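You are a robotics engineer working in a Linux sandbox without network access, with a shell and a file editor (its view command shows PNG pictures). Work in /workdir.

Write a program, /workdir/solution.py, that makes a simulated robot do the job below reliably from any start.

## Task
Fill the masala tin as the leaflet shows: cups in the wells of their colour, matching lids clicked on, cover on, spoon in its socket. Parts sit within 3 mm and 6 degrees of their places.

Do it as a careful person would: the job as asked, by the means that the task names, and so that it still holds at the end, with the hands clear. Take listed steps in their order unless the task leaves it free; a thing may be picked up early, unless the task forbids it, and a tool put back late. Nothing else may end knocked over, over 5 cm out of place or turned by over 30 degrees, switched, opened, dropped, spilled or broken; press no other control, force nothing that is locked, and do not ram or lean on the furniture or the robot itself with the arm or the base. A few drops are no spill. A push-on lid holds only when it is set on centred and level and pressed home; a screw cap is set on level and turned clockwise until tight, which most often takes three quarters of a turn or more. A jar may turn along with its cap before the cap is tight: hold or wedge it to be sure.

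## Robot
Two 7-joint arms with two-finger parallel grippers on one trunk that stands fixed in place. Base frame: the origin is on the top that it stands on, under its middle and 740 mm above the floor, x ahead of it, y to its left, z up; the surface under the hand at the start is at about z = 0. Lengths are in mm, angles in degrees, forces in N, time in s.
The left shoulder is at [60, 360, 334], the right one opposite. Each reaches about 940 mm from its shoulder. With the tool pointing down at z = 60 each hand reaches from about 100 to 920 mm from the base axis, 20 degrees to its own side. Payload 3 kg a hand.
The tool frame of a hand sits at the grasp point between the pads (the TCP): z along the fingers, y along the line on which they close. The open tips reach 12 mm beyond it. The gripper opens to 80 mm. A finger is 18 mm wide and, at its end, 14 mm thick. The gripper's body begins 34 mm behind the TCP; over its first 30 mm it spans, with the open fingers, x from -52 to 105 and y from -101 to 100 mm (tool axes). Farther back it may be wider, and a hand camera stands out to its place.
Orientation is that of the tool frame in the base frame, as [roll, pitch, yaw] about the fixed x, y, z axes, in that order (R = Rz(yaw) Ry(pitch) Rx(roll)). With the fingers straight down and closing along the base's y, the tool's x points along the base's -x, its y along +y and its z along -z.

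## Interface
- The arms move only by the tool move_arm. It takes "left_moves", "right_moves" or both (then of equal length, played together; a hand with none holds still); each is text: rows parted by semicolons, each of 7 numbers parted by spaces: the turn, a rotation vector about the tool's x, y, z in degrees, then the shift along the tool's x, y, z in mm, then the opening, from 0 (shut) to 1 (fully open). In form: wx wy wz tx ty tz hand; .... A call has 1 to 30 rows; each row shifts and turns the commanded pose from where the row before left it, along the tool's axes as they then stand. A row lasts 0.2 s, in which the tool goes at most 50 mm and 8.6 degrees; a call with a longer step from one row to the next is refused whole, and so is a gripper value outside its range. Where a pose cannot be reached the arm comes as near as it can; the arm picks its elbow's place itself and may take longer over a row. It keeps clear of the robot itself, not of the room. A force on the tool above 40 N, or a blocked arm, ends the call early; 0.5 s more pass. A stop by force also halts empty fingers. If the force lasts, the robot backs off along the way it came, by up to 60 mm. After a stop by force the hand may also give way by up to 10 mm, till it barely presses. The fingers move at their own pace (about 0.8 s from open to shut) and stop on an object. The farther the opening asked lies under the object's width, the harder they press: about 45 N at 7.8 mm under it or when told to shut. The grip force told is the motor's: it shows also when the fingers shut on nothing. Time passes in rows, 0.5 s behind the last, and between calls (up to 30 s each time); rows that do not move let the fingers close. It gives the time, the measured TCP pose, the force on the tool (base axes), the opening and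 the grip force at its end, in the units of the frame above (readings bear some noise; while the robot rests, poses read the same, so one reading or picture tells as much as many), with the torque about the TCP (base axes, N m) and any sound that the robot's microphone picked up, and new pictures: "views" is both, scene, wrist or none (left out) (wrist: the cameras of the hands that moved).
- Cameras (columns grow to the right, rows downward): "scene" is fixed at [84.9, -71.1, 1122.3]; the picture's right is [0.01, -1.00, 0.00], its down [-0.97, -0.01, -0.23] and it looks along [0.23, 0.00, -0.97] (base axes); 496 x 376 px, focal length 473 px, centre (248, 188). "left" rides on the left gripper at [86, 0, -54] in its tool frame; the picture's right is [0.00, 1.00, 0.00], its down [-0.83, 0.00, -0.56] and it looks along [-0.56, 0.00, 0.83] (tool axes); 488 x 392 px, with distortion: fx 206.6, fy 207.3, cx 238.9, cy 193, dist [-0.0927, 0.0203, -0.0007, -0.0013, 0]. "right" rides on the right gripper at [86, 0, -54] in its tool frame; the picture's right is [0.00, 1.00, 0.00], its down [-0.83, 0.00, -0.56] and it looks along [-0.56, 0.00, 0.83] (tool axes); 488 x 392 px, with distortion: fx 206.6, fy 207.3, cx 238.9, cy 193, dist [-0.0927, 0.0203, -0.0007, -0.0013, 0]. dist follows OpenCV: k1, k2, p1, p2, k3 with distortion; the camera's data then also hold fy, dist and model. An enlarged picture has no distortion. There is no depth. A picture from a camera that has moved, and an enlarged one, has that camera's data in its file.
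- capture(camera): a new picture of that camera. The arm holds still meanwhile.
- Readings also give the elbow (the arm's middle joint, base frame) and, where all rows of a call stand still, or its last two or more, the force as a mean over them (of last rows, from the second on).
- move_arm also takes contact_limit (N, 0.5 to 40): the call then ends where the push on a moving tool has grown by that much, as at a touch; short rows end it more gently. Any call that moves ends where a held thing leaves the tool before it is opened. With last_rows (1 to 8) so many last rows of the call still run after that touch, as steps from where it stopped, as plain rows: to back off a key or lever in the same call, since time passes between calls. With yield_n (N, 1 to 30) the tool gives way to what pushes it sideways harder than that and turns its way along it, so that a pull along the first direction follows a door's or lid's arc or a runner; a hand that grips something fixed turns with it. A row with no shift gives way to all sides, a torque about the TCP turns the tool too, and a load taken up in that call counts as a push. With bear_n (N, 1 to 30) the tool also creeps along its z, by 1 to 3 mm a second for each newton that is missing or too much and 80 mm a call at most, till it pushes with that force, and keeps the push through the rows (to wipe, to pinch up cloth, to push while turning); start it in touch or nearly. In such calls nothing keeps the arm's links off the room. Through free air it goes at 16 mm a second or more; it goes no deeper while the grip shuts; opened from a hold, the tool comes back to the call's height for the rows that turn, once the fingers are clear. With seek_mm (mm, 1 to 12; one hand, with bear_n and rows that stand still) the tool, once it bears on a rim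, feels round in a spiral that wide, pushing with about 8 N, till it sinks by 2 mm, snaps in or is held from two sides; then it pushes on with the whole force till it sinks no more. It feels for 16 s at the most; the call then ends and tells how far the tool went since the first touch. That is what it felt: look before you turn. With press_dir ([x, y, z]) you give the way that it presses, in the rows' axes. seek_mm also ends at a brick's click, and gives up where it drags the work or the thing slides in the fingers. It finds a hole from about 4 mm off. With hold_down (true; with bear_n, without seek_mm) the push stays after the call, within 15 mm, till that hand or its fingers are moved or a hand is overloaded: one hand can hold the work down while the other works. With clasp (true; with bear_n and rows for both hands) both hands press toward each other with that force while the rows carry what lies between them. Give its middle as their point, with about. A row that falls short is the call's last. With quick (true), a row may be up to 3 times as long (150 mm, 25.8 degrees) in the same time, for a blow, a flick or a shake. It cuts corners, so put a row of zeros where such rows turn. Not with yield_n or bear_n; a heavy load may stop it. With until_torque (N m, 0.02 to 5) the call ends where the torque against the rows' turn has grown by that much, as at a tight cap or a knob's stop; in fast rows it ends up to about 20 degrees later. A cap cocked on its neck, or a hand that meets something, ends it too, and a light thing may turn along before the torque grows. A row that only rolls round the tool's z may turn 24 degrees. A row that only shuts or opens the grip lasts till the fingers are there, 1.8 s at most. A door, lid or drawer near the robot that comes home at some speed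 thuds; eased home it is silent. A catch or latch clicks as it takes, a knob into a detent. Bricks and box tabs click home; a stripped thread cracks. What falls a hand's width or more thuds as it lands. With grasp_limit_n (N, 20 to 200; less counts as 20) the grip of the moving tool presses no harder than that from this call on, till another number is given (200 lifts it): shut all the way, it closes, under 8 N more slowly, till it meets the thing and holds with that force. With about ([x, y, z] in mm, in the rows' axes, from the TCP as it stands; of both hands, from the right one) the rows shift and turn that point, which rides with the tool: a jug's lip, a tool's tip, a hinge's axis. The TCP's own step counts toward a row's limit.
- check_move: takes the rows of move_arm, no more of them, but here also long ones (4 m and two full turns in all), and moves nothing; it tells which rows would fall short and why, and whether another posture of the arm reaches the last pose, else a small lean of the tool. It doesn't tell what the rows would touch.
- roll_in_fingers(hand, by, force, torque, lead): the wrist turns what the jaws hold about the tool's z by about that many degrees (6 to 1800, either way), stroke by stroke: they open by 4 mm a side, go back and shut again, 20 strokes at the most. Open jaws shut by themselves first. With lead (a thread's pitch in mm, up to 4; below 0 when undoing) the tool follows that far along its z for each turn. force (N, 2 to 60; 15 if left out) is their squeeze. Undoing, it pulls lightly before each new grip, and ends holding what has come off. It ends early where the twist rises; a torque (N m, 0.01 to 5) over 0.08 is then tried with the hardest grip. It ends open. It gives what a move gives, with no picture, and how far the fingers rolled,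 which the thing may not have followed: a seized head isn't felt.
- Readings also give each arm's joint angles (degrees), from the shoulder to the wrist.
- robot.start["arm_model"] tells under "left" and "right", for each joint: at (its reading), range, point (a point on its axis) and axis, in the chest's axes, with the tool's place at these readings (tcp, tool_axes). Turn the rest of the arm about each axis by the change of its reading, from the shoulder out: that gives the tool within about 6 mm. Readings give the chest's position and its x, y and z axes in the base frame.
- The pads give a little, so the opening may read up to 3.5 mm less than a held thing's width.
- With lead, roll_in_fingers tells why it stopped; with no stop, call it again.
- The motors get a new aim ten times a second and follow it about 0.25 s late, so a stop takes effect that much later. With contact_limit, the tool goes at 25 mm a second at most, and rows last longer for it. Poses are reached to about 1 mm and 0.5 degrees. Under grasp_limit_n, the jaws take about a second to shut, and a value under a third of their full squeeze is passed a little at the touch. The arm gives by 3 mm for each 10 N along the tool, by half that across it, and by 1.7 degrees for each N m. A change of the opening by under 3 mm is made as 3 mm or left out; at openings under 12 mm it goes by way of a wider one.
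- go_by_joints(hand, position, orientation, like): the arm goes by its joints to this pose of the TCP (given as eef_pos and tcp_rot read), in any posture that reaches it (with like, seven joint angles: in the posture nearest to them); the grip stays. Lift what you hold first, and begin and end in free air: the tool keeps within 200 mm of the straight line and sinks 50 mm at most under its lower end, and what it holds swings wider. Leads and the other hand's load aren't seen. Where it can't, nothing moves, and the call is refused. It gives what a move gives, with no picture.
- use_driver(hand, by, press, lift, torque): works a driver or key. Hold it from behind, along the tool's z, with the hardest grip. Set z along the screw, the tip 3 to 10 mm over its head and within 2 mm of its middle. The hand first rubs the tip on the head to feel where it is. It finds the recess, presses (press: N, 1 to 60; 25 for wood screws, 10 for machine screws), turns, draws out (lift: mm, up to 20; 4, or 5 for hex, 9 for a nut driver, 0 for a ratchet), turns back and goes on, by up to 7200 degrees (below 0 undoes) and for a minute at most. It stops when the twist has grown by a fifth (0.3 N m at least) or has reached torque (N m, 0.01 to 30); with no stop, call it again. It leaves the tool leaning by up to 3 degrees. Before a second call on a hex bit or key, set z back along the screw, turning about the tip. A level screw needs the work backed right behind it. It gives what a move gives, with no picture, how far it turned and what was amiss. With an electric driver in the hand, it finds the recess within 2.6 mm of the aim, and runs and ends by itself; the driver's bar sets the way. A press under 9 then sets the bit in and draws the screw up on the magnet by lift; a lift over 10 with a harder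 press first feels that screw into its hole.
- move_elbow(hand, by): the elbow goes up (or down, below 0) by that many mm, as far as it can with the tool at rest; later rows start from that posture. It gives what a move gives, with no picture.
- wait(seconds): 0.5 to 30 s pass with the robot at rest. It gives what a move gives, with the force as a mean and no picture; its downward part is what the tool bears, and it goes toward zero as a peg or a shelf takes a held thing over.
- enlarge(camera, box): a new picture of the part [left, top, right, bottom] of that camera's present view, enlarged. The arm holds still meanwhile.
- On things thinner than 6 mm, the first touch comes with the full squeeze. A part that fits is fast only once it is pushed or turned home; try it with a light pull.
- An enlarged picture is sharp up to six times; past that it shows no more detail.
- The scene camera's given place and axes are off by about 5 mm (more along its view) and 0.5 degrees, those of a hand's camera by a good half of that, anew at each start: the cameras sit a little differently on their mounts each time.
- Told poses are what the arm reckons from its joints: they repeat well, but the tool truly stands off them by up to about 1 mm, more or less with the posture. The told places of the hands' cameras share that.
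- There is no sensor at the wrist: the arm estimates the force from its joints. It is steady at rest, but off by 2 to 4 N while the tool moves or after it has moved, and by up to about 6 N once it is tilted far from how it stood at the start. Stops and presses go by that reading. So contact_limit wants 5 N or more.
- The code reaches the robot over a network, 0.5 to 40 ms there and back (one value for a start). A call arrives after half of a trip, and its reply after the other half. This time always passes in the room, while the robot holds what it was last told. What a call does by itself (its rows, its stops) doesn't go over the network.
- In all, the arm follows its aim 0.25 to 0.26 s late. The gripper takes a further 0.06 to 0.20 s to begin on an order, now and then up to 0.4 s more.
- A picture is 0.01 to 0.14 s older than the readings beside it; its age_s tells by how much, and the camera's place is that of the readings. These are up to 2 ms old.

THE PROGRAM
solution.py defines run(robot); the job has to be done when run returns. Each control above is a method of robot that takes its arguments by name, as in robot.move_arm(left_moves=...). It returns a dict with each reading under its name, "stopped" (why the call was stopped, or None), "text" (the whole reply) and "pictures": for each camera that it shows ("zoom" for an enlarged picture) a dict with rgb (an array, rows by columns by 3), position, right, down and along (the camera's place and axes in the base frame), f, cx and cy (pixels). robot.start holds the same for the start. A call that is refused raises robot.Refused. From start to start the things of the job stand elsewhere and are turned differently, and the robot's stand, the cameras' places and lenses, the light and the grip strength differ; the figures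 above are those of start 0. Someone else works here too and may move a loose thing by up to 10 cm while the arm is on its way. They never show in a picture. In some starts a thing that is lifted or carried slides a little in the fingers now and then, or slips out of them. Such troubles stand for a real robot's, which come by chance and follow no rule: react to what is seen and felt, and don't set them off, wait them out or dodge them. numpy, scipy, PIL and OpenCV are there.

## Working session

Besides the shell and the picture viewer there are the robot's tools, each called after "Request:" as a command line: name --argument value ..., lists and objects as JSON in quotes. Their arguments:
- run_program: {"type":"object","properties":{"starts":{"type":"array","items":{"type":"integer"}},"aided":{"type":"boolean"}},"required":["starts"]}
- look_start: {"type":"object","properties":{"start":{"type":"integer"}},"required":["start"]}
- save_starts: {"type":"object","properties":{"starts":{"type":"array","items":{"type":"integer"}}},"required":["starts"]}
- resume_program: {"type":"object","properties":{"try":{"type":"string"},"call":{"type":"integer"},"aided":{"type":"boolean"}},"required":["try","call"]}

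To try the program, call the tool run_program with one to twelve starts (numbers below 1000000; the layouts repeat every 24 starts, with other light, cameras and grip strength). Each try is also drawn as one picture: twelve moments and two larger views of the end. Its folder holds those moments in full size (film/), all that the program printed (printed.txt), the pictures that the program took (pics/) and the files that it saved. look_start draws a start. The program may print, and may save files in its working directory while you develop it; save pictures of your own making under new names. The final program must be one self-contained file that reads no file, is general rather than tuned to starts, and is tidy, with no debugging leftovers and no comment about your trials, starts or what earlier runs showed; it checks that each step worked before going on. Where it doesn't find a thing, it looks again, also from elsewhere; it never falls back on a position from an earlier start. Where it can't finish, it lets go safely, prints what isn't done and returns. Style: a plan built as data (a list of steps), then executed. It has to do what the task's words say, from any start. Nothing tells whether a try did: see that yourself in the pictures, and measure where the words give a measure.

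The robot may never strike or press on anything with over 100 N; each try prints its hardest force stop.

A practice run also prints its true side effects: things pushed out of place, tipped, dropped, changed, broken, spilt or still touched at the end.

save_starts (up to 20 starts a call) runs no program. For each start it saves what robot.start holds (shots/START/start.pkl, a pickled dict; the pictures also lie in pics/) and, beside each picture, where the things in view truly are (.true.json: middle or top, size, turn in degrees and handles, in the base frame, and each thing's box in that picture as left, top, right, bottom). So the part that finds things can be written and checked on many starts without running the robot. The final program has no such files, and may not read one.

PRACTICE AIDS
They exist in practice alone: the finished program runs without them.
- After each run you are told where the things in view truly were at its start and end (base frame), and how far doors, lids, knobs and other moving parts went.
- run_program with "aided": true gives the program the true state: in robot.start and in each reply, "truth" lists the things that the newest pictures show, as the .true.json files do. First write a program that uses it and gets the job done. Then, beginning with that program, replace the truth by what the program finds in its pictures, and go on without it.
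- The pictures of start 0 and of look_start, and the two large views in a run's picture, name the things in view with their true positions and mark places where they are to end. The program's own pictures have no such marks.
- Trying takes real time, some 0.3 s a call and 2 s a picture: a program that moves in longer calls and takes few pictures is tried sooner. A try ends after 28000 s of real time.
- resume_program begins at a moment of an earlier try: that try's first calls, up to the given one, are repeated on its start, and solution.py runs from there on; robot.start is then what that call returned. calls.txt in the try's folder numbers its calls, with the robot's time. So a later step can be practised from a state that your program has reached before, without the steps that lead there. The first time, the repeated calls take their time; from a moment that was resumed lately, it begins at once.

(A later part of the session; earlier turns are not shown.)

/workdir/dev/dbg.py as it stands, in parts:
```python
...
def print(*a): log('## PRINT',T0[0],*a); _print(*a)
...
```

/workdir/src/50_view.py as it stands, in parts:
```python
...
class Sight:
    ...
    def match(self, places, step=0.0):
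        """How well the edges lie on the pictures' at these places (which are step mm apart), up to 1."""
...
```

View /workdir/runs/046_start217/film.png

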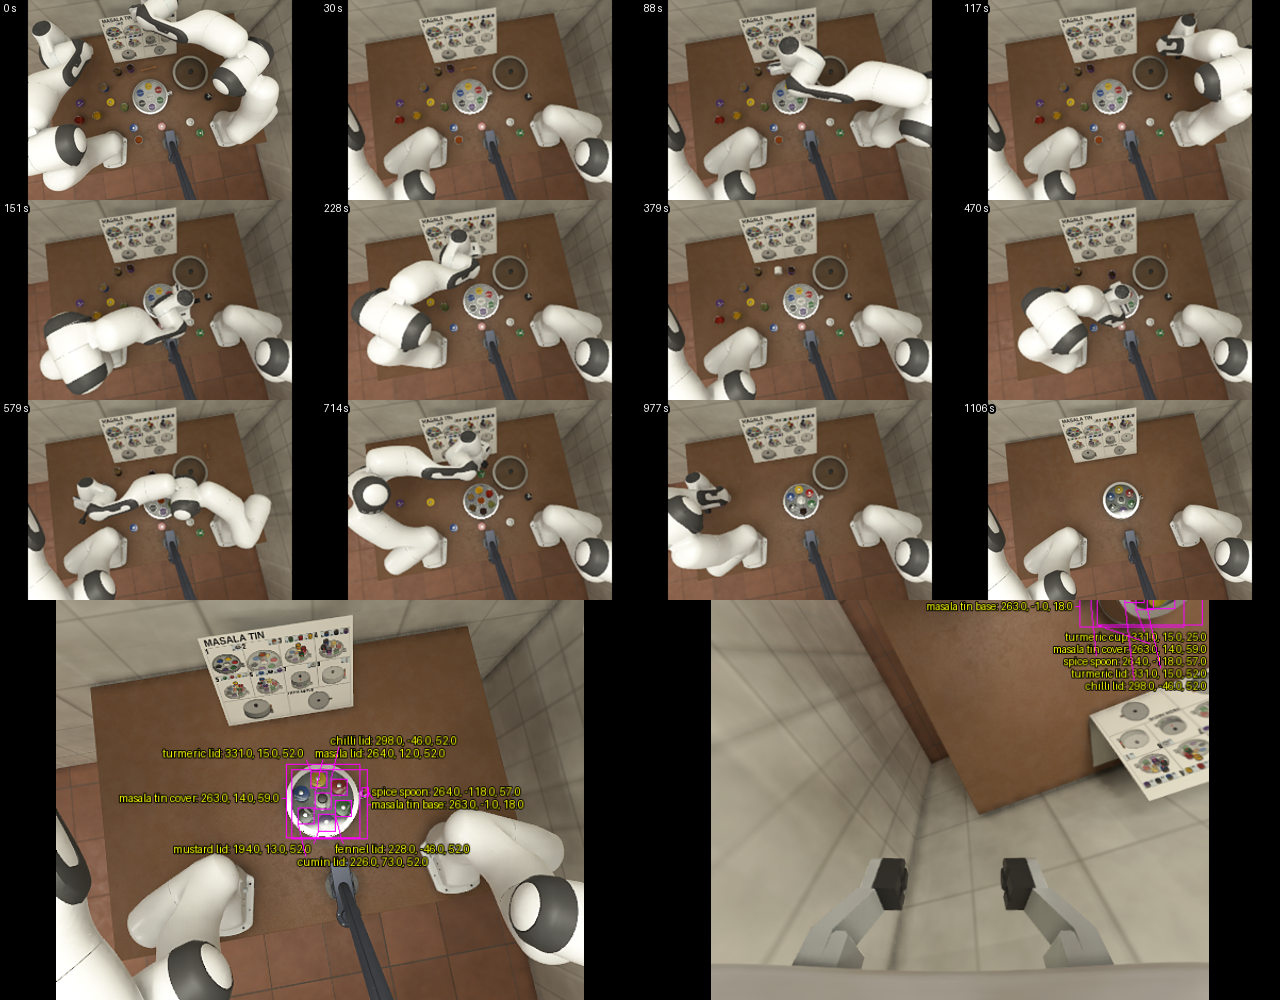

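```bash
cd /workdir; ls runs/046_start217/pics | tail -3; ls runs/046_start217/pics | wc -l; ls runs | tail -22 | tr '\n' ' '; ls runs/046* -d | head -2; find runs -maxdepth 1 -type f | head; tail -3 runs/046_start217/calls.txt
```

```text
779_left.png
780_zoom.json
780_zoom.png
370
044_start197 044_start201 044_start205 044_start41 045_start205 046_start216 046_start217 046_start218 046_start219 046_start220 046_start221 046_start222 046_start223 046_start224 046_start225 046_start226 046_start227 047_start217 048_start217 049_start217 050_start217 051_start217 runs/046_start216
runs/046_start217
719 1101.6 s enlarge
720 1104.2 s go_by_joints
721 1105.8 s go_by_joints
```

```bash
cd /workdir; cat > solution.py <<'E'
def run(robot):
    print([l for l in robot.start["text"].split("\n") if "stop" in l or "heard" in l or "eef" in l])
E
```

```text
(no output)
```

Request:
resume_program --try "046_start217" --call 526

```text
start 217: the program ran to its end; ended at 849 s after 0 calls; force stops 1, the hardest at 63 N; side effects: none; picture: runs/052_start217/film.png
truly, at the start (base frame, mm): masala tin base middle [304.0, 63.0, 18.0], turned -90.0 degrees; masala cup middle [48.0, 190.0, 21.0], turned 140.0 degrees; turmeric cup middle [241.0, 424.0, 21.0], turned 65.0 degrees; chilli cup middle [233.0, 539.0, 21.0], turned -100.0 degrees; fennel cup middle [263.0, 249.0, 21.0], turned -133.0 degrees; mustard cup middle [509.0, 172.0, 21.0], turned 92.0 degrees; cumin cup middle [500.0, 257.0, 21.0], turned -143.0 degrees; coriander cup middle [409.0, 357.0, 21.0], turned -103.0 degrees; masala tin cover middle [404.0, -199.0, 43.0], turned -92.0 degrees; spice spoon middle [491.0, 57.0, 6.0], turned -161.0 degrees; masala lid middle [99.0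, -145.0, 12.0], turned -23.0 degrees; turmeric lid middle [314.0, 334.0, 12.0], turned -114.0 degrees; chilli lid middle [104.0, 37.0, 12.0], turned -43.0 degrees; fennel lid middle [21.0, -194.0, 12.0], turned -4.0 degrees; mustard lid middle [342.0, 529.0, 12.0], turned -58.0 degrees; cumin lid middle [237.0, -292.0, 12.0], turned 38.0 degrees
truly, at the end (base frame, mm): masala tin base middle [263.0, -1.0, 18.0], turned -89.0 degrees; masala cup middle [263.0, 13.0, 25.0], turned -163.0 degrees; turmeric cup middle [331.0, 15.0, 25.0], turned -38.0 degrees; chilli cup middle [299.0, -47.0, 25.0], turned -114.0 degrees; fennel cup middle [229.0, -46.0, 25.0], turned -12.0 degrees; mustard cup middle [193.0, 12.0, 25.0], turned 17.0 degrees; cumin cup middle [227.0, 73.0, 25.0], turned -143.0 degrees; coriander cup middle [297.0, 73.0, 25.0], turned -163.0 degrees; masala tin cover middle [404.0, -199.0, 43.0], turned -92.0 degrees; spice spoon middle [541.0, -349.0, 6.0], turned -72.0 degrees; turmeric lid middle [331.0, 15.0, 52.0], turned -113.0 degrees; chilli lid middle [299.0, -47.0, 52.0], turned -71.0 degrees; fennel lid middle [229.0, -46.0, 52.0], turned -34.0 degrees; mustard lid middle [342.0, 529.0, 12.0], turned -58.0 degrees; cumin lid middle [237.0, -292.0, 12.0], turned 38.0 degrees
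[]
```

Request:
resume_program --try "046_start217" --call 427

```text
start 217: the program ran to its end; ended at 724 s after 0 calls; force stops 1, the hardest at 63 N; side effects: none; picture: runs/053_start217/film.png
truly, at the start (base frame, mm): masala tin base middle [304.0, 63.0, 18.0], turned -90.0 degrees; masala cup middle [48.0, 190.0, 21.0], turned 140.0 degrees; turmeric cup middle [241.0, 424.0, 21.0], turned 65.0 degrees; chilli cup middle [233.0, 539.0, 21.0], turned -100.0 degrees; fennel cup middle [263.0, 249.0, 21.0], turned -133.0 degrees; mustard cup middle [509.0, 172.0, 21.0], turned 92.0 degrees; cumin cup middle [500.0, 257.0, 21.0], turned -143.0 degrees; coriander cup middle [409.0, 357.0, 21.0], turned -103.0 degrees; masala tin cover middle [404.0, -199.0, 43.0], turned -92.0 degrees; spice spoon middle [491.0, 57.0, 6.0], turned -161.0 degrees; masala lid middle [99.0, -145.0, 12.0], turned -23.0 degrees; turmeric lid middle [314.0, 334.0, 12.0], turned -114.0 degrees; chilli lid middle [104.0, 37.0, 12.0], turned -43.0 degrees; fennel lid middle [21.0, -194.0, 12.0], turned -4.0 degrees; mustard lid middle [342.0, 529.0, 12.0], turned -58.0 degrees; cumin lid middle [237.0, -292.0, 12.0], turned 38.0 degrees
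truly, at the end (base frame, mm): masala tin base middle [263.0, -1.0, 18.0], turned -89.0 degrees; masala cup middle [263.0, 13.0, 25.0], turned -163.0 degrees; turmeric cup middle [330.0, 14.0, 25.0], turned -39.0 degrees; chilli cup middle [299.0, -46.0, 25.0], turned -114.0 degrees; fennel cup middle [228.0, -47.0, 25.0], turned -13.0 degrees; mustard cup middle [193.0, 12.0, 25.0], turned 17.0 degrees; cumin cup middle [227.0, 73.0, 25.0], turned -143.0 degrees; coriander cup middle [296.0, 73.0, 25.0], turned -163.0 degrees; masala tin cover middle [404.0, -199.0, 43.0], turned -92.0 degrees; spice spoon middle [541.0, -349.0, 6.0], turned -72.0 degrees; masala lid middle [99.0, -145.0, 12.0], turned -23.0 degrees; turmeric lid middle [314.0, 334.0, 12.0], turned -114.0 degrees; chilli lid middle [104.0, 37.0, 12.0], turned -43.0 degrees; fennel lid middle [440.0, -20.0, 12.0], turned -35.0 degrees; mustard lid middle [342.0, 529.0, 12.0], turned -58.0 degrees; cumin lid middle [237.0, -292.0, 12.0], turned 38.0 degrees
[]
```

Request:
resume_program --try "046_start217" --call 383

```text
start 217: the program ran to its end; ended at 663 s after 0 calls; force stops 1, the hardest at 63 N; side effects: none; picture: runs/054_start217/film.png
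truly, at the start (base frame, mm): masala tin base middle [304.0, 63.0, 18.0], turned -90.0 degrees; masala cup middle [48.0, 190.0, 21.0], turned 140.0 degrees; turmeric cup middle [241.0, 424.0, 21.0], turned 65.0 degrees; chilli cup middle [233.0, 539.0, 21.0], turned -100.0 degrees; fennel cup middle [263.0, 249.0, 21.0], turned -133.0 degrees; mustard cup middle [509.0, 172.0, 21.0], turned 92.0 degrees; cumin cup middle [500.0, 257.0, 21.0], turned -143.0 degrees; coriander cup middle [409.0, 357.0, 21.0], turned -103.0 degrees; masala tin cover middle [404.0, -199.0, 43.0], turned -92.0 degrees; spice spoon middle [491.0, 57.0, 6.0], turned -161.0 degrees; masala lid middle [99.0, -145.0, 12.0], turned -23.0 degrees; turmeric lid middle [314.0, 334.0, 12.0], turned -114.0 degrees; chilli lid middle [104.0, 37.0, 12.0], turned -43.0 degrees; fennel lid middle [21.0, -194.0, 12.0], turned -4.0 degrees; mustard lid middle [342.0, 529.0, 12.0], turned -58.0 degrees; cumin lid middle [237.0, -292.0, 12.0], turned 38.0 degrees
truly, at the end (base frame, mm): masala tin base middle [263.0, -1.0, 18.0], turned -89.0 degrees; masala cup middle [263.0, 13.0, 25.0], turned -163.0 degrees; turmeric cup middle [330.0, 14.0, 25.0], turned -39.0 degrees; chilli cup middle [299.0, -46.0, 25.0], turned -114.0 degrees; fennel cup middle [228.0, -47.0, 25.0], turned -13.0 degrees; mustard cup middle [441.0, 41.0, 21.0], turned 106.0 degrees; cumin cup middle [227.0, 73.0, 25.0], turned -143.0 degrees; coriander cup middle [296.0, 73.0, 25.0], turned -163.0 degrees; masala tin cover middle [404.0, -199.0, 43.0], turned -92.0 degrees; spice spoon middle [541.0, -349.0, 6.0], turned -72.0 degrees; masala lid middle [99.0, -145.0, 12.0], turned -23.0 degrees; turmeric lid middle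 [314.0, 334.0, 12.0], turned -114.0 degrees; chilli lid middle [104.0, 37.0, 12.0], turned -43.0 degrees; fennel lid middle [21.0, -194.0, 12.0], turned -4.0 degrees; mustard lid middle [342.0, 529.0, 12.0], turned -58.0 degrees; cumin lid middle [237.0, -292.0, 12.0], turned 38.0 degrees
[]
```

Request:
resume_program --try "046_start217" --call 302

```text
start 217: the program ran to its end; ended at 570 s after 0 calls; force stops 1, the hardest at 63 N; side effects: none; picture: runs/055_start217/film.png
truly, at the start (base frame, mm): masala tin base middle [304.0, 63.0, 18.0], turned -90.0 degrees; masala cup middle [48.0, 190.0, 21.0], turned 140.0 degrees; turmeric cup middle [241.0, 424.0, 21.0], turned 65.0 degrees; chilli cup middle [233.0, 539.0, 21.0], turned -100.0 degrees; fennel cup middle [263.0, 249.0, 21.0], turned -133.0 degrees; mustard cup middle [509.0, 172.0, 21.0], turned 92.0 degrees; cumin cup middle [500.0, 257.0, 21.0], turned -143.0 degrees; coriander cup middle [409.0, 357.0, 21.0], turned -103.0 degrees; masala tin cover middle [404.0, -199.0, 43.0], turned -92.0 degrees; spice spoon middle [491.0, 57.0, 6.0], turned -161.0 degrees; masala lid middle [99.0, -145.0, 12.0], turned -23.0 degrees; turmeric lid middle [314.0, 334.0, 12.0], turned -114.0 degrees; chilli lid middle [104.0, 37.0, 12.0], turned -43.0 degrees; fennel lid middle [21.0, -194.0, 12.0], turned -4.0 degrees; mustard lid middle [342.0, 529.0, 12.0], turned -58.0 degrees; cumin lid middle [237.0, -292.0, 12.0], turned 38.0 degrees
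truly, at the end (base frame, mm): masala tin base middle [263.0, -1.0, 18.0], turned -89.0 degrees; masala cup middle [263.0, 13.0, 25.0], turned -163.0 degrees; turmeric cup middle [241.0, 424.0, 21.0], turned 65.0 degrees; chilli cup middle [299.0, -46.0, 25.0], turned -114.0 degrees; fennel cup middle [229.0, -47.0, 25.0], turned -13.0 degrees; mustard cup middle [441.0, 41.0, 21.0], turned 106.0 degrees; cumin cup middle [500.0, 257.0, 21.0], turned -143.0 degrees; coriander cup middle [409.0, 357.0, 21.0], turned -103.0 degrees; masala tin cover middle [404.0, -199.0, 43.0], turned -92.0 degrees; spice spoon middle [541.0, -349.0, 6.0], turned -72.0 degrees; masala lid middle [99.0, -145.0, 12.0], turned -23.0 degrees; turmeric lid middle [314.0, 334.0, 12.0], turned -114.0 degrees; chilli lid middle [104.0, 37.0, 12.0], turned -43.0 degrees; fennel lid middle [21.0, -194.0, 12.0], turned -4.0 degrees; mustard lid middle [342.0, 529.0, 12.0], turned -58.0 degrees; coriander lid middle [125.0, 213.0, 12.0], turned -90.0 degrees
[]
```

```bash
cd /workdir; sed -n 240,383p runs/046_start217/calls.txt | awk '{d=$2-p; p=$2; printf "%s:%s%.1f ", $1, substr($4,1,2), d} END {print ""}'
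```

```text
240:mo484.4 241:mo2.4 242:ca0.0 243:mo1.8 244:mo1.4 245:mo1.1 246:mo4.1 247:ca0.0 248:en0.0 249:mo1.1 250:mo2.5 251:mo0.7 252:mo1.9 253:mo1.4 254:mo1.5 255:ca0.0 256:go6.9 257:go2.2 258:mo0.7 259:go2.0 260:ca0.0 261:en0.0 262:ch0.3 263:mo0.7 264:mo2.5 265:ca0.0 266:mo1.8 267:mo1.4 268:mo1.1 269:mo2.5 270:mo3.4 271:mo2.2 272:mo1.1 273:mo1.3 274:mo1.0 275:go2.3 276:ca0.0 277:en0.0 278:ch0.2 279:mo0.7 280:mo2.4 281:ca0.0 282:mo1.8 283:mo1.4 284:mo1.1 285:mo4.0 286:ca0.1 287:en0.0 288:mo1.1 289:mo3.3 290:mo0.7 291:mo2.1 292:mo0.9 293:mo1.3 294:ca0.0 295:go4.8 296:go1.6 297:mo1.3 298:go2.8 299:go1.7 300:ca0.0 301:en0.0 302:ch0.3 303:mo0.7 304:mo2.5 305:ca0.0 306:mo1.7 307:mo1.4 308:mo1.2 309:mo2.4 310:mo3.5 311:mo2.2 312:mo0.9 313:mo1.3 314:go2.5 315:go1.7 316:mo1.5 317:go2.7 318:ca0.0 319:en0.1 320:ch0.2 321:mo0.7 322:mo2.3 323:ca0.1 324:mo1.7 325:mo1.6 326:mo1.3 327:mo2.9 328:ca0.0 329:en0.1 330:mo1.0 331:mo2.5 332:mo0.8 333:mo1.9 334:mo1.1 335:mo1.3 336:ca0.0 337:mo1.4 338:go2.2 339:ca0.0 340:en0.0 341:ch0.2 342:mo0.7 343:mo2.4 344:ca0.0 345:mo1.8 346:mo1.4 347:mo1.1 348:mo2.5 349:ca0.0 350:en0.0 351:mo1.1 352:mo2.5 353:mo0.7 354:mo2.0 355:mo1.8 356:mo1.3 357:ca0.0 358:mo1.2 359:go1.2 360:ca0.1 361:en0.0 362:ch0.2 363:mo0.7 364:mo2.4 365:ca0.0 366:mo1.7 367:mo1.4 368:mo1.2 369:mo2.1 370:ca0.0 371:en0.0 372:mo1.1 373:mo2.5 374:mo0.7 375:mo2.0 376:mo0.9 377:mo1.3 378:ca0.0 379:mo0.9 380:go1.7 381:ca0.0 382:en0.0 383:ch0.2 
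```

Request:
resume_program --try "046_start217" --call 272

```text
start 217: the program ran to its end; ended at 534 s after 0 calls; force stops 1, the hardest at 63 N; side effects: none; picture: runs/056_start217/film.png
truly, at the start (base frame, mm): masala tin base middle [304.0, 63.0, 18.0], turned -90.0 degrees; masala cup middle [48.0, 190.0, 21.0], turned 140.0 degrees; turmeric cup middle [241.0, 424.0, 21.0], turned 65.0 degrees; chilli cup middle [233.0, 539.0, 21.0], turned -100.0 degrees; fennel cup middle [263.0, 249.0, 21.0], turned -133.0 degrees; mustard cup middle [509.0, 172.0, 21.0], turned 92.0 degrees; cumin cup middle [500.0, 257.0, 21.0], turned -143.0 degrees; coriander cup middle [409.0, 357.0, 21.0], turned -103.0 degrees; masala tin cover middle [404.0, -199.0, 43.0], turned -92.0 degrees; spice spoon middle [491.0, 57.0, 6.0], turned -161.0 degrees; masala lid middle [99.0, -145.0, 12.0], turned -23.0 degrees; turmeric lid middle [314.0, 334.0, 12.0], turned -114.0 degrees; chilli lid middle [104.0, 37.0, 12.0], turned -43.0 degrees; fennel lid middle [21.0, -194.0, 12.0], turned -4.0 degrees; mustard lid middle [342.0, 529.0, 12.0], turned -58.0 degrees; cumin lid middle [237.0, -292.0, 12.0], turned 38.0 degrees
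truly, at the end (base frame, mm): masala tin base middle [263.0, -1.0, 18.0], turned -89.0 degrees; masala cup middle [263.0, 13.0, 25.0], turned -163.0 degrees; turmeric cup middle [241.0, 424.0, 21.0], turned 65.0 degrees; chilli cup middle [470.0, 520.0, 21.0], turned -100.0 degrees; fennel cup middle [229.0, -47.0, 25.0], turned -13.0 degrees; mustard cup middle [441.0, 41.0, 21.0], turned 106.0 degrees; cumin cup middle [500.0, 257.0, 21.0], turned -143.0 degrees; coriander cup middle [409.0, 357.0, 21.0], turned -103.0 degrees; masala tin cover middle [404.0, -199.0, 43.0], turned -92.0 degrees; spice spoon middle [541.0, -349.0, 6.0], turned -72.0 degrees; masala lid middle [99.0, -145.0, 12.0], turned -23.0 degrees; turmeric lid middle [314.0, 334.0, 12.0], turned -114.0 degrees; chilli lid middle [104.0, 37.0, 12.0], turned -43.0 degrees; fennel lid middle [21.0, -194.0, 12.0], turned -4.0 degrees; mustard lid middle [342.0, 529.0, 12.0], turned -58.0 degrees; cumin lid middle [237.0, -292.0, 12.0], turned 38.0 degrees
['left_eef_pos: [475.0, 524.3, 33.4]', 'right_eef_pos: [339.9, -500.1, 600.7]', 'stops so far: 1, the hardest at 63 N']
```

Request:
resume_program --try "046_start217" --call 271

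```text
start 217: the program ran to its end; ended at 532 s after 0 calls; force stops 1, the hardest at 63 N; side effects: md cup chilli is still touched; picture: runs/057_start217/film.png
truly, at the start (base frame, mm): masala tin base middle [304.0, 63.0, 18.0], turned -90.0 degrees; masala cup middle [48.0, 190.0, 21.0], turned 140.0 degrees; turmeric cup middle [241.0, 424.0, 21.0], turned 65.0 degrees; chilli cup middle [233.0, 539.0, 21.0], turned -100.0 degrees; fennel cup middle [263.0, 249.0, 21.0], turned -133.0 degrees; mustard cup middle [509.0, 172.0, 21.0], turned 92.0 degrees; cumin cup middle [500.0, 257.0, 21.0], turned -143.0 degrees; coriander cup middle [409.0, 357.0, 21.0], turned -103.0 degrees; masala tin cover middle [404.0, -199.0, 43.0], turned -92.0 degrees; spice spoon middle [491.0, 57.0, 6.0], turned -161.0 degrees; masala lid middle [99.0, -145.0, 12.0], turned -23.0 degrees; turmeric lid middle [314.0, 334.0, 12.0], turned -114.0 degrees; chilli lid middle [104.0, 37.0, 12.0], turned -43.0 degrees; fennel lid middle [21.0, -194.0, 12.0], turned -4.0 degrees; mustard lid middle [342.0, 529.0, 12.0], turned -58.0 degrees; cumin lid middle [237.0, -292.0, 12.0], turned 38.0 degrees
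truly, at the end (base frame, mm): masala tin base middle [263.0, -1.0, 18.0], turned -89.0 degrees; masala cup middle [263.0, 13.0, 25.0], turned -163.0 degrees; turmeric cup middle [241.0, 424.0, 21.0], turned 65.0 degrees; chilli cup middle [470.0, 520.0, 21.0], turned -100.0 degrees; fennel cup middle [229.0, -47.0, 25.0], turned -13.0 degrees; mustard cup middle [441.0, 41.0, 21.0], turned 106.0 degrees; cumin cup middle [500.0, 257.0, 21.0], turned -143.0 degrees; coriander cup middle [409.0, 357.0, 21.0], turned -103.0 degrees; masala tin cover middle [404.0, -199.0, 43.0], turned -92.0 degrees; spice spoon middle [541.0, -349.0, 6.0], turned -72.0 degrees; masala lid middle [99.0, -145.0, 12.0], turned -23.0 degrees; turmeric lid middle [314.0, 334.0, 12.0], turned -114.0 degrees; chilli lid middle [104.0, 37.0, 12.0], turned -43.0 degrees; fennel lid middle [21.0, -194.0, 12.0], turned -4.0 degrees; mustard lid middle [342.0, 529.0, 12.0], turned -58.0 degrees; cumin lid middle [237.0, -292.0, 12.0], turned 38.0 degrees
['left_eef_pos: [475.0, 524.3, 33.4]', 'right_eef_pos: [339.9, -500.3, 600.4]', 'stops so far: 1, the hardest at 63 N', "stopped in row 9 (left hand): the force on the tool changed by as much as was asked; the commanded pose now lies on the row's line, as far along as the tool got"]
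```

Request:
resume_program --try "046_start217" --call 253

```text
start 217: the program ran to its end; ended at 503 s after 0 calls; force stops 1, the hardest at 63 N; side effects: none; picture: runs/058_start217/film.png
truly, at the start (base frame, mm): masala tin base middle [304.0, 63.0, 18.0], turned -90.0 degrees; masala cup middle [48.0, 190.0, 21.0], turned 140.0 degrees; turmeric cup middle [241.0, 424.0, 21.0], turned 65.0 degrees; chilli cup middle [233.0, 539.0, 21.0], turned -100.0 degrees; fennel cup middle [263.0, 249.0, 21.0], turned -133.0 degrees; mustard cup middle [509.0, 172.0, 21.0], turned 92.0 degrees; cumin cup middle [500.0, 257.0, 21.0], turned -143.0 degrees; coriander cup middle [409.0, 357.0, 21.0], turned -103.0 degrees; masala tin cover middle [404.0, -199.0, 43.0], turned -92.0 degrees; spice spoon middle [491.0, 57.0, 6.0], turned -161.0 degrees; masala lid middle [99.0, -145.0, 12.0], turned -23.0 degrees; turmeric lid middle [314.0, 334.0, 12.0], turned -114.0 degrees; chilli lid middle [104.0, 37.0, 12.0], turned -43.0 degrees; fennel lid middle [21.0, -194.0, 12.0], turned -4.0 degrees; mustard lid middle [342.0, 529.0, 12.0], turned -58.0 degrees; cumin lid middle [237.0, -292.0, 12.0], turned 38.0 degrees
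truly, at the end (base frame, mm): masala tin base middle [263.0, -1.0, 18.0], turned -89.0 degrees; masala cup middle [263.0, 13.0, 25.0], turned -163.0 degrees; turmeric cup middle [241.0, 424.0, 21.0], turned 65.0 degrees; chilli cup middle [233.0, 539.0, 21.0], turned -100.0 degrees; fennel cup middle [229.0, -47.0, 25.0], turned -13.0 degrees; mustard cup middle [441.0, 41.0, 21.0], turned 106.0 degrees; cumin cup middle [500.0, 257.0, 21.0], turned -143.0 degrees; coriander cup middle [409.0, 357.0, 21.0], turned -103.0 degrees; masala tin cover middle [404.0, -199.0, 43.0], turned -92.0 degrees; spice spoon middle [541.0, -349.0, 6.0], turned -72.0 degrees; masala lid middle [99.0, -145.0, 12.0], turned -23.0 degrees; turmeric lid middle [314.0, 334.0, 12.0], turned -114.0 degrees; chilli lid middle [104.0, 37.0, 12.0], turned -43.0 degrees; fennel lid middle [21.0, -194.0, 12.0], turned -4.0 degrees; mustard lid middle [342.0, 529.0, 12.0], turned -58.0 degrees; cumin lid middle [237.0, -292.0, 12.0], turned 38.0 degrees
['left_eef_pos: [339.8, 500.4, 600.1]', 'right_eef_pos: [230.0, -44.3, 36.4]', 'stops so far: 1, the hardest at 63 N']
```

Request:
resume_program --try "046_start217" --call 251

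```text
start 217: the program ran to its end; ended at 499 s after 0 calls; force stops 0; side effects: md cup fennel is still touched; picture: runs/059_start217/film.png
truly, at the start (base frame, mm): masala tin base middle [304.0, 63.0, 18.0], turned -90.0 degrees; masala cup middle [48.0, 190.0, 21.0], turned 140.0 degrees; turmeric cup middle [241.0, 424.0, 21.0], turned 65.0 degrees; chilli cup middle [233.0, 539.0, 21.0], turned -100.0 degrees; fennel cup middle [263.0, 249.0, 21.0], turned -133.0 degrees; mustard cup middle [509.0, 172.0, 21.0], turned 92.0 degrees; cumin cup middle [500.0, 257.0, 21.0], turned -143.0 degrees; coriander cup middle [409.0, 357.0, 21.0], turned -103.0 degrees; masala tin cover middle [404.0, -199.0, 43.0], turned -92.0 degrees; spice spoon middle [491.0, 57.0, 6.0], turned -161.0 degrees; masala lid middle [99.0, -145.0, 12.0], turned -23.0 degrees; turmeric lid middle [314.0, 334.0, 12.0], turned -114.0 degrees; chilli lid middle [104.0, 37.0, 12.0], turned -43.0 degrees; fennel lid middle [21.0, -194.0, 12.0], turned -4.0 degrees; mustard lid middle [342.0, 529.0, 12.0], turned -58.0 degrees; cumin lid middle [237.0, -292.0, 12.0], turned 38.0 degrees
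truly, at the end (base frame, mm): masala tin base middle [263.0, -1.0, 18.0], turned -89.0 degrees; masala cup middle [263.0, 13.0, 25.0], turned -163.0 degrees; turmeric cup middle [241.0, 424.0, 21.0], turned 65.0 degrees; chilli cup middle [233.0, 539.0, 21.0], turned -100.0 degrees; fennel cup middle [229.0, -46.0, 38.0], turned -13.0 degrees; mustard cup middle [441.0, 41.0, 21.0], turned 106.0 degrees; cumin cup middle [500.0, 257.0, 21.0], turned -143.0 degrees; coriander cup middle [409.0, 357.0, 21.0], turned -103.0 degrees; masala tin cover middle [404.0, -199.0, 43.0], turned -92.0 degrees; spice spoon middle [541.0, -349.0, 6.0], turned -72.0 degrees; masala lid middle [99.0, -145.0, 12.0], turned -23.0 degrees; turmeric lid middle [314.0, 334.0, 12.0], turned -114.0 degrees; chilli lid middle [104.0, 37.0, 12.0], turned -43.0 degrees; fennel lid middle [21.0, -194.0, 12.0], turned -4.0 degrees; mustard lid middle [342.0, 529.0, 12.0], turned -58.0 degrees; cumin lid middle [237.0, -292.0, 12.0], turned 38.0 degrees
['left_eef_pos: [339.9, 500.4, 600.1]', 'right_eef_pos: [230.3, -43.4, 48.9]']
```

```bash
cd /workdir; cat > solution.py <<'E'
def run(robot):
    print([l for l in robot.start["text"].split("\n") if "stop" in l or "heard" in l or l.startswith("right_") and "joint" not in l])
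E
```

```text
(no output)
```

Request:
resume_program --try "046_start217" --call 252

```text
start 217: the program ran to its end; ended at 501 s after 0 calls; force stops 1, the hardest at 63 N; side effects: md cup fennel is still touched; picture: runs/060_start217/film.png
truly, at the start (base frame, mm): masala tin base middle [304.0, 63.0, 18.0], turned -90.0 degrees; masala cup middle [48.0, 190.0, 21.0], turned 140.0 degrees; turmeric cup middle [241.0, 424.0, 21.0], turned 65.0 degrees; chilli cup middle [233.0, 539.0, 21.0], turned -100.0 degrees; fennel cup middle [263.0, 249.0, 21.0], turned -133.0 degrees; mustard cup middle [509.0, 172.0, 21.0], turned 92.0 degrees; cumin cup middle [500.0, 257.0, 21.0], turned -143.0 degrees; coriander cup middle [409.0, 357.0, 21.0], turned -103.0 degrees; masala tin cover middle [404.0, -199.0, 43.0], turned -92.0 degrees; spice spoon middle [491.0, 57.0, 6.0], turned -161.0 degrees; masala lid middle [99.0, -145.0, 12.0], turned -23.0 degrees; turmeric lid middle [314.0, 334.0, 12.0], turned -114.0 degrees; chilli lid middle [104.0, 37.0, 12.0], turned -43.0 degrees; fennel lid middle [21.0, -194.0, 12.0], turned -4.0 degrees; mustard lid middle [342.0, 529.0, 12.0], turned -58.0 degrees; cumin lid middle [237.0, -292.0, 12.0], turned 38.0 degrees
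truly, at the end (base frame, mm): masala tin base middle [263.0, -1.0, 18.0], turned -89.0 degrees; masala cup middle [263.0, 13.0, 25.0], turned -163.0 degrees; turmeric cup middle [241.0, 424.0, 21.0], turned 65.0 degrees; chilli cup middle [233.0, 539.0, 21.0], turned -100.0 degrees; fennel cup middle [228.0, -47.0, 25.0], turned -13.0 degrees; mustard cup middle [441.0, 41.0, 21.0], turned 106.0 degrees; cumin cup middle [500.0, 257.0, 21.0], turned -143.0 degrees; coriander cup middle [409.0, 357.0, 21.0], turned -103.0 degrees; masala tin cover middle [404.0, -199.0, 43.0], turned -92.0 degrees; spice spoon middle [541.0, -349.0, 6.0], turned -72.0 degrees; masala lid middle [99.0, -145.0, 12.0], turned -23.0 degrees; turmeric lid middle [314.0, 334.0, 12.0], turned -114.0 degrees; chilli lid middle [104.0, 37.0, 12.0], turned -43.0 degrees; fennel lid middle [21.0, -194.0, 12.0], turned -4.0 degrees; mustard lid middle [342.0, 529.0, 12.0], turned -58.0 degrees; cumin lid middle [237.0, -292.0, 12.0], turned 38.0 degrees
['right_eef_pos: [230.0, -44.5, 36.0]', 'right_tcp_rot: [-179.8, 0.5, 60.3]', 'right_contact_force: [2.8, -0.1, -0.9]', 'right_moment: [-0.21, 0.25, 0.23]', 'right_gripper_width: 48.1', 'right_gripper_force: 35.1', 'right_elbow: [223.1, -278.9, 605.1]', 'stops so far: 1, the hardest at 63 N', 'stopped in row 7 (right hand): the force on the tool passed its limit at 63 N (the readings are from after the stop); the commanded pose is now the measured one']
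```

```bash
cd /workdir; cat > solution.py <<'E'
def run(robot):
    def show(r): print(r["t"], r["right_eef_pos"], r["right_contact_force"], [l[:90] for l in r["text"].split("\n") if "stop" in l or "heard" in l])
    for n in (14, 14, 14, 7, 7, 7, 14, 7, 10, 10):
        show(robot.move_arm(right_moves=";".join([f"0 0 0 0 0 {16/n:.3f} 0"]*n), contact_limit=8))
        r = robot.move_arm(right_moves="0 0 0 0 0 0 0")
        d = 48.9 - r["right_eef_pos"][2]
        robot.move_arm(right_moves=f"0 0 0 0 0 {-d:.2f} 0")
        robot.wait(seconds=0.5)
E
```

```text
(no output)
```

Request:
resume_program --try "046_start217" --call 251

```text
start 217: the program ran to its end; ended at 551 s after 40 calls; force stops 3, the hardest at 40 N; side effects: md cup fennel is still touched; picture: runs/061_start217/film.png
truly, at the start (base frame, mm): masala tin base middle [304.0, 63.0, 18.0], turned -90.0 degrees; masala cup middle [48.0, 190.0, 21.0], turned 140.0 degrees; turmeric cup middle [241.0, 424.0, 21.0], turned 65.0 degrees; chilli cup middle [233.0, 539.0, 21.0], turned -100.0 degrees; fennel cup middle [263.0, 249.0, 21.0], turned -133.0 degrees; mustard cup middle [509.0, 172.0, 21.0], turned 92.0 degrees; cumin cup middle [500.0, 257.0, 21.0], turned -143.0 degrees; coriander cup middle [409.0, 357.0, 21.0], turned -103.0 degrees; masala tin cover middle [404.0, -199.0, 43.0], turned -92.0 degrees; spice spoon middle [491.0, 57.0, 6.0], turned -161.0 degrees; masala lid middle [99.0, -145.0, 12.0], turned -23.0 degrees; turmeric lid middle [314.0, 334.0, 12.0], turned -114.0 degrees; chilli lid middle [104.0, 37.0, 12.0], turned -43.0 degrees; fennel lid middle [21.0, -194.0, 12.0], turned -4.0 degrees; mustard lid middle [342.0, 529.0, 12.0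], turned -58.0 degrees; cumin lid middle [237.0, -292.0, 12.0], turned 38.0 degrees
truly, at the end (base frame, mm): masala tin base middle [263.0, -1.0, 18.0], turned -89.0 degrees; masala cup middle [263.0, 13.0, 25.0], turned -163.0 degrees; turmeric cup middle [241.0, 424.0, 21.0], turned 65.0 degrees; chilli cup middle [233.0, 539.0, 21.0], turned -100.0 degrees; fennel cup middle [229.0, -47.0, 38.0], turned -13.0 degrees; mustard cup middle [441.0, 41.0, 21.0], turned 106.0 degrees; cumin cup middle [500.0, 257.0, 21.0], turned -143.0 degrees; coriander cup middle [409.0, 357.0, 21.0], turned -103.0 degrees; masala tin cover middle [404.0, -199.0, 43.0], turned -92.0 degrees; spice spoon middle [541.0, -349.0, 6.0], turned -72.0 degrees; masala lid middle [99.0, -145.0, 12.0], turned -23.0 degrees; turmeric lid middle [314.0, 334.0, 12.0], turned -114.0 degrees; chilli lid middle [104.0, 37.0, 12.0], turned -43.0 degrees; fennel lid middle [21.0, -194.0, 12.0], turned -4.0 degrees; mustard lid middle [342.0, 529.0, 12.0], turned -58.0 degrees; cumin lid middle [237.0, -292.0, 12.0], turned 38.0 degrees
503.0 [230.2, -43.7, 36.1] [0.4, 1.2, -2.7] ['stopped in row 14 (right hand): the force on the tool changed by as much as was asked; the']
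508.9 [230.4, -44.3, 35.9] [1.6, -0.7, -0.4] ['stopped in row 14 (right hand): the force on the tool changed by as much as was asked; the']
514.7 [230.5, -44.0, 36.3] [1.6, -0.7, -0.3] ['stopped in row 14 (right hand): the force on the tool changed by as much as was asked; the']
519.0 [230.3, -43.8, 36.0] [2.0, -1.6, -1.3] ['stops so far: 1, the hardest at 40 N', 'stopped in row 7 (right hand): the force on the tool passed its limit at 40 N (the reading']
523.5 [230.6, -44.5, 36.0] [0.9, 0.1, -2.2] ['stops so far: 1, the hardest at 40 N', 'stopped in row 7 (right hand): the force on the tool changed by as much as was asked; the ']
527.9 [230.3, -44.5, 36.4] [1.7, 0.1, 0.7] ['stops so far: 1, the hardest at 40 N', 'stopped in row 7 (right hand): the force on the tool changed by as much as was asked; the ']
533.6 [230.4, -44.5, 35.7] [0.1, -2.6, 2.6] ['stops so far: 2, the hardest at 40 N', 'stopped in row 14 (right hand): the force on the tool changed by as much as was asked; the']
538.5 [230.5, -44.8, 35.7] [0.3, -0.1, -1.4] ['stops so far: 2, the hardest at 40 N', 'stopped in row 7 (right hand): the force on the tool changed by as much as was asked; the ']
543.7 [230.3, -45.3, 36.0] [2.4, 0.6, -3.0] ['stops so far: 2, the hardest at 40 N', 'stopped in row 10 (right hand): the force on the tool changed by as much as was asked; the']
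548.6 [230.3, -44.9, 36.0] [3.3, 1.2, -0.4] ['stops so far: 3, the hardest at 40 N', 'stopped in row 10 (right hand): the force on the tool passed its limit at 40 N (the readin']
```

```bash
cd /workdir; grep -H "passed its limit" runs/*/log.txt | sed -E 's/runs\/([0-9]+_start[0-9]+)\/log.txt: +/\1 /; s/\(the readings.*//; s/the force on the tool passed its limit//; s/ w [0-9.]+//' | cut -c1-190; echo; python3 - <<'E'
import glob,re,numpy as np
d={'cup':[],'lid':[],'cover':[]}
for f in sorted(glob.glob('/workdir/runs/0[3-4]*/log.txt')):
    k=None
    for l in open(f):
        if l.startswith('#  take'): k=[x for x in ('cup','lid','cover','spoon') if x in l.split('[')[0]][0]
        m=re.match(r'#  lower True dz (\S+)',l)
        if m and k in d: d[k].append(float(m[1]))
for k,v in d.items(): print(k,len(v),np.percentile(v,[0,2,10,50,90,98,100]).round(1))
E
```

```text
runs/010_start18/log.txt:##   bear 12 4 4.30 [293.7, -122.8, 16.6] [0.9, 0.7, -0.7] ['the right tool went since the first touch: [1.2, 1.6, 0.2]', 'stops so far: 1, the hardest at 51 N', 'st
runs/010_start18/log.txt:##   bear 20 0 1.30 [428.4, -123.9, 12.6] [1.1, 2.0, -0.8] ['stops so far: 2, the hardest at 51 N', 'stopped in row 4 (right hand):  at 40 N 
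runs/010_start18/log.txt:go right t 84.40 to [472.0, 238.0, 24.0] err [0.4, 4.4, 33.6] rot [-2.21, 1.28, -0.92] F [1.2, 2.0, 1.0] 0.10 stop stopped in row 6 (right hand):  at 61 N 
runs/010_start18/log.txt:go right t 85.50 to [472.0, 238.0, 24.0] err [1.0, 3.9, 31.0] rot [-2.01, 1.28, -1.02] F [0.5, 1.0, 1.9] 0.10 stop stopped in row 3 (right hand):  at 53 N 
runs/010_start18/log.txt:go right t 86.60 to [472.0, 238.0, 24.0] err [1.7, 4.7, 31.0] rot [-2.11, 1.68, -1.03] F [-0.9, -1.1, 4.0] 0.00 stop stopped in row 3 (right hand):  at 57 N 
runs/010_start18/log.txt:go right t 123.90 to [286.0, 177.0, 24.0] err [0.3, 0.7, 30.4] rot [-0.3, 0.4, -0.4] F [0.9, 0.3, -0.5] 0.10 stop stopped in row 6 (right hand):  at 48 N 
runs/010_start18/log.txt:go right t 125.00 to [286.0, 177.0, 24.0] err [2.2, 2.3, 30.0] rot [0.6, -0.5, 0.5] F [1.5, 0.9, -0.3] 0.20 stop stopped in row 3 (right hand):  at 57 N 
runs/010_start18/log.txt:go right t 126.10 to [286.0, 177.0, 24.0] err [3.1, 3.4, 29.9] rot [0.8, -0.4, 0.4] F [1.5, 0.7, 2.3] 0.00 stop stopped in row 3 (right hand):  at 68 N 
013_start18 l move 109.5 1.3s [323.8, -186.0, 35.8, 255.0, 0.1] F [-0.5, 1.5, 0.3] {'contact_limit': 8} ['stops so far: 1, the hardest at 40 N', 'stopped in row 1 (left hand):  at 40 N 
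020_start24 r move 579.70 [277.0,-102.9,62.6,105.7,-0.1] F [-0.4,1.4,-0.7]  ['stops so far: 1, the hardest at 65 N', 'stopped in row 1 (right hand):  at 65 N 
020_start25 r move 451.90 [270.3,18.9,62.5,224.9,0.2] F [0.6,0.3,2.0]  ['stops so far: 1, the hardest at 74 N', 'stopped in row 1 (right hand):  at 74 N 
020_start25 l move 482.40 [340.6,16.8,62.7,344.9,0.1] F [-1.3,0.2,0.6]  ['stops so far: 2, the hardest at 74 N', 'stopped in row 1 (left hand):  at 61 N 
020_start25 l move 558.40 [305.8,77.6,62.8,224.9,-0.1] F [-1.3,0.9,-0.1]  ['stops so far: 3, the hardest at 78 N', 'stopped in row 1 (left hand):  at 78 N 
020_start30 r move 441.50 [401.1,-123.6,62.7,107.3,0.1] F [-0.2,-0.1,1.3]  ['stops so far: 1, the hardest at 41 N', 'stopped in row 1 (right hand):  at 41 N 
020_start30 l move 605.30 [326.3,-4.8,62.7,243.2,0.0] F [-0.6,2.2,0.7]  ['stops so far: 2, the hardest at 62 N', 'stopped in row 1 (left hand):  at 62 N 
020_start31 r move 290.30 [326.6,-121.3,36.3,528.5,-0.1] F [0.0,0.0,1.0] {'bear_n': 12, 'seek_mm': 5} ['the right tool went since the first touch: [0.5, 0.2, 0.0]', 'stops so far: 1, the har
020_start31 r move 590.00 [257.8,-20.9,62.9,438.4,-0.2] F [-0.2,0.0,1.8]  ['stops so far: 2, the hardest at 70 N', 'stopped in row 1 (right hand):  at 70 N 
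025_start27 l move 217.30 [200.1,-24.3,48.4,224.9,0.0] F [0.0,0.0,1.0]  ['stopped in row 3 (left hand):  at 40 N 
runs/025_start27/log.txt:## PRINT 217.30 chilli cup into its well: the left arm was held up: stopped in row 3 (left hand):  at 40 N 
025_start27 l move 220.40 [290.1,-56.2,48.3,224.9,0.1] F [0.1,1.2,1.9]  ['stopped in row 3 (left hand):  at 50 N 
runs/025_start27/log.txt:## PRINT 220.40 chilli cup into its well: the left arm was held up: stopped in row 3 (left hand):  at 50 N 
025_start27 l move 223.40 [200.1,-25.4,48.0,224.9,0.0] F [0.1,2.0,3.6]  ['stopped in row 3 (left hand):  at 40 N 
runs/025_start27/log.txt:## PRINT 223.40 chilli cup into its well: the left arm was held up: stopped in row 3 (left hand):  at 40 N 
025_start27 l move 229.20 [200.1,-25.4,48.2,224.8,0.0] F [-0.9,-0.3,2.0]  ['stopped in row 3 (left hand):  at 40 N 
runs/025_start27/log.txt:## PRINT 229.20 chilli cup into its well: the left arm was held up: stopped in row 3 (left hand):  at 40 N 
025_start27 l move 231.80 [200.7,-26.2,48.2,224.9,0.0] F [-0.3,0.7,0.0]  ['stopped in row 3 (left hand):  at 40 N 
runs/025_start27/log.txt:## PRINT 231.80 chilli cup into its well: the left arm was held up: stopped in row 3 (left hand):  at 40 N 
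025_start35 l move 311.90 [441.5,448.5,32.3,330.1,-0.0] F [-2.2,0.0,-0.7]  ['stopped in row 1 (left hand):  at 40 N 
025_start35 l move 493.50 [386.1,166.3,62.6,343.8,-0.1] F [-0.2,0.5,-0.6] {'bear_n': 28} ['heard: snap', 'stopped in row 4 (left hand):  at 44 N 
029_start36 l move 462.00 [282.5,57.7,36.2,719.8,-1.0] F [-1.7,-1.1,-0.8] {'bear_n': 12, 'seek_mm': 5} ['the left tool went since the first touch: [0.7, -1.5, -9.7]', 'stopped in row 2 (left
029_start38 l move 350.70 [414.2,473.5,32.6,330.1,0.3] F [0.7,0.3,0.4]  ['stopped in row 1 (left hand):  at 40 N 
030_start41 r move 220.20 [412.1,320.5,56.0,495.1,-15.1] F [-0.1,-0.5,-1.0] {'contact_limit': 8.0} ['stopped in row 10 (right hand):  at 40 N 
030_start41 l move 613.60 [296.8,96.1,63.0,707.1,0.4] F [1.0,0.2,-0.3] {'bear_n': 28} ['heard: snap', 'stopped in row 3 (left hand):  at 56 N 
030_start42 l move 296.80 [291.2,-125.7,36.3,359.5,0.1] F [0.5,0.4,-2.0] {'contact_limit': 8.0} ['stopped in row 7 (left hand):  at 40 N 
030_start44 l move 418.40 [334.5,-140.4,63.0,643.2,0.8] F [-0.6,1.3,2.0] {'bear_n': 28} ['heard: snap', 'stopped in row 8 (left hand):  at 40 N 
030_start47 r move 491.40 [368.5,-210.1,63.1,464.5,2.6] F [-0.4,-0.5,4.0] {'bear_n': 28} ['heard: snap', 'stopped in row 6 (right hand):  at 40 N 
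031_start46 l move 281.10 [339.0,-300.2,156.7,268.8,-1.1] F [-0.2,0.4,3.6]  ['stopped in row 1 (left hand):  at 42 N 
runs/031_start46/log.txt:## PRINT 281.10 spoon into its socket: the left arm was held up: stopped in row 1 (left hand):  at 42 N 
031_start47 r go_b 160.70 [445.7,-255.9,101.2,421.5,2.9] F [0.8,0.2,-1.4]  ['stopped (right hand):  at 61 N 
runs/031_start47/log.txt:## PRINT 160.70 spoon into its socket: the right arm was held up: stopped (right hand):  at 61 N 
034_start34 r move 1790.00 [401.1,-248.5,63.7,3973.7,2.4] F [0.8,1.5,-0.4] {'bear_n': 28} ['heard: snap', 'stopped in row 3 (right hand):  at 45 N 
034_start40 r move 1063.50 [203.4,15.1,24.5,2835.2,14.7] F [-0.1,-0.2,0.0]  ['stopped in row 1 (right hand):  at 40 N 
036_start123 l go_b 112.00 [609.4,219.5,106.1,293.2,-0.1] F [0.2,0.5,-0.9]  ['stopped (left hand):  at 53 N 
runs/036_start123/log.txt:## PRINT 112.00 masala cup into its well: the left arm was held up: stopped (left hand):  at 53 N 
037_start157 r move 380.90 [303.0,-150.6,63.0,540.0,0.3] F [1.2,-2.0,0.5] {'bear_n': 28} ['heard: snap', 'stopped in row 3 (right hand):  at 48 N 
039_start197 l move 774.40 [275.1,111.1,62.2,330.8,0.1] F [0.5,-1.0,0.6] {'bear_n': 28} ['heard: snap', 'stopped in row 3 (left hand):  at 62 N 
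040_start201 r move 480.40 [389.1,-279.0,62.7,105.1,0.4] F [1.2,1.0,0.6] {'bear_n': 28} ['heard: snap', 'stopped in row 3 (right hand):  at 44 N 
041_start195 r move 446.80 [201.8,-29.5,24.4,314.9,14.9] F [0.4,-0.1,-0.8] {'contact_limit': 6} ['stopped in row 6 (right hand):  at 63 N 
041_start195 l move 829.90 [315.6,168.8,62.5,960.0,-0.3] F [-0.7,0.9,2.3] {'bear_n': 28} ['heard: snap', 'stopped in row 4 (left hand):  at 42 N 
041_start201 r move 756.60 [355.9,-220.9,62.4,450.3,0.5] F [0.0,0.7,2.0] {'bear_n': 28} ['heard: snap', 'stopped in row 4 (right hand):  at 44 N 
044_start197 l move 155.20 [308.8,50.4,43.9,254.6,-0.1] F [0.7,0.4,-2.5] {'contact_limit': 8.0} ['stopped in row 4 (left hand):  at 40 N 

cup 357 [-8.2  0.2  0.6  1.   1.5  1.8  2.3]
lid 339 [-2.6 -2.  -1.6 -0.6  0.9  2.4  4.7]
cover 67 [-2.1 -0.8 -0.3  0.4  0.9  1.5  1.8]
```

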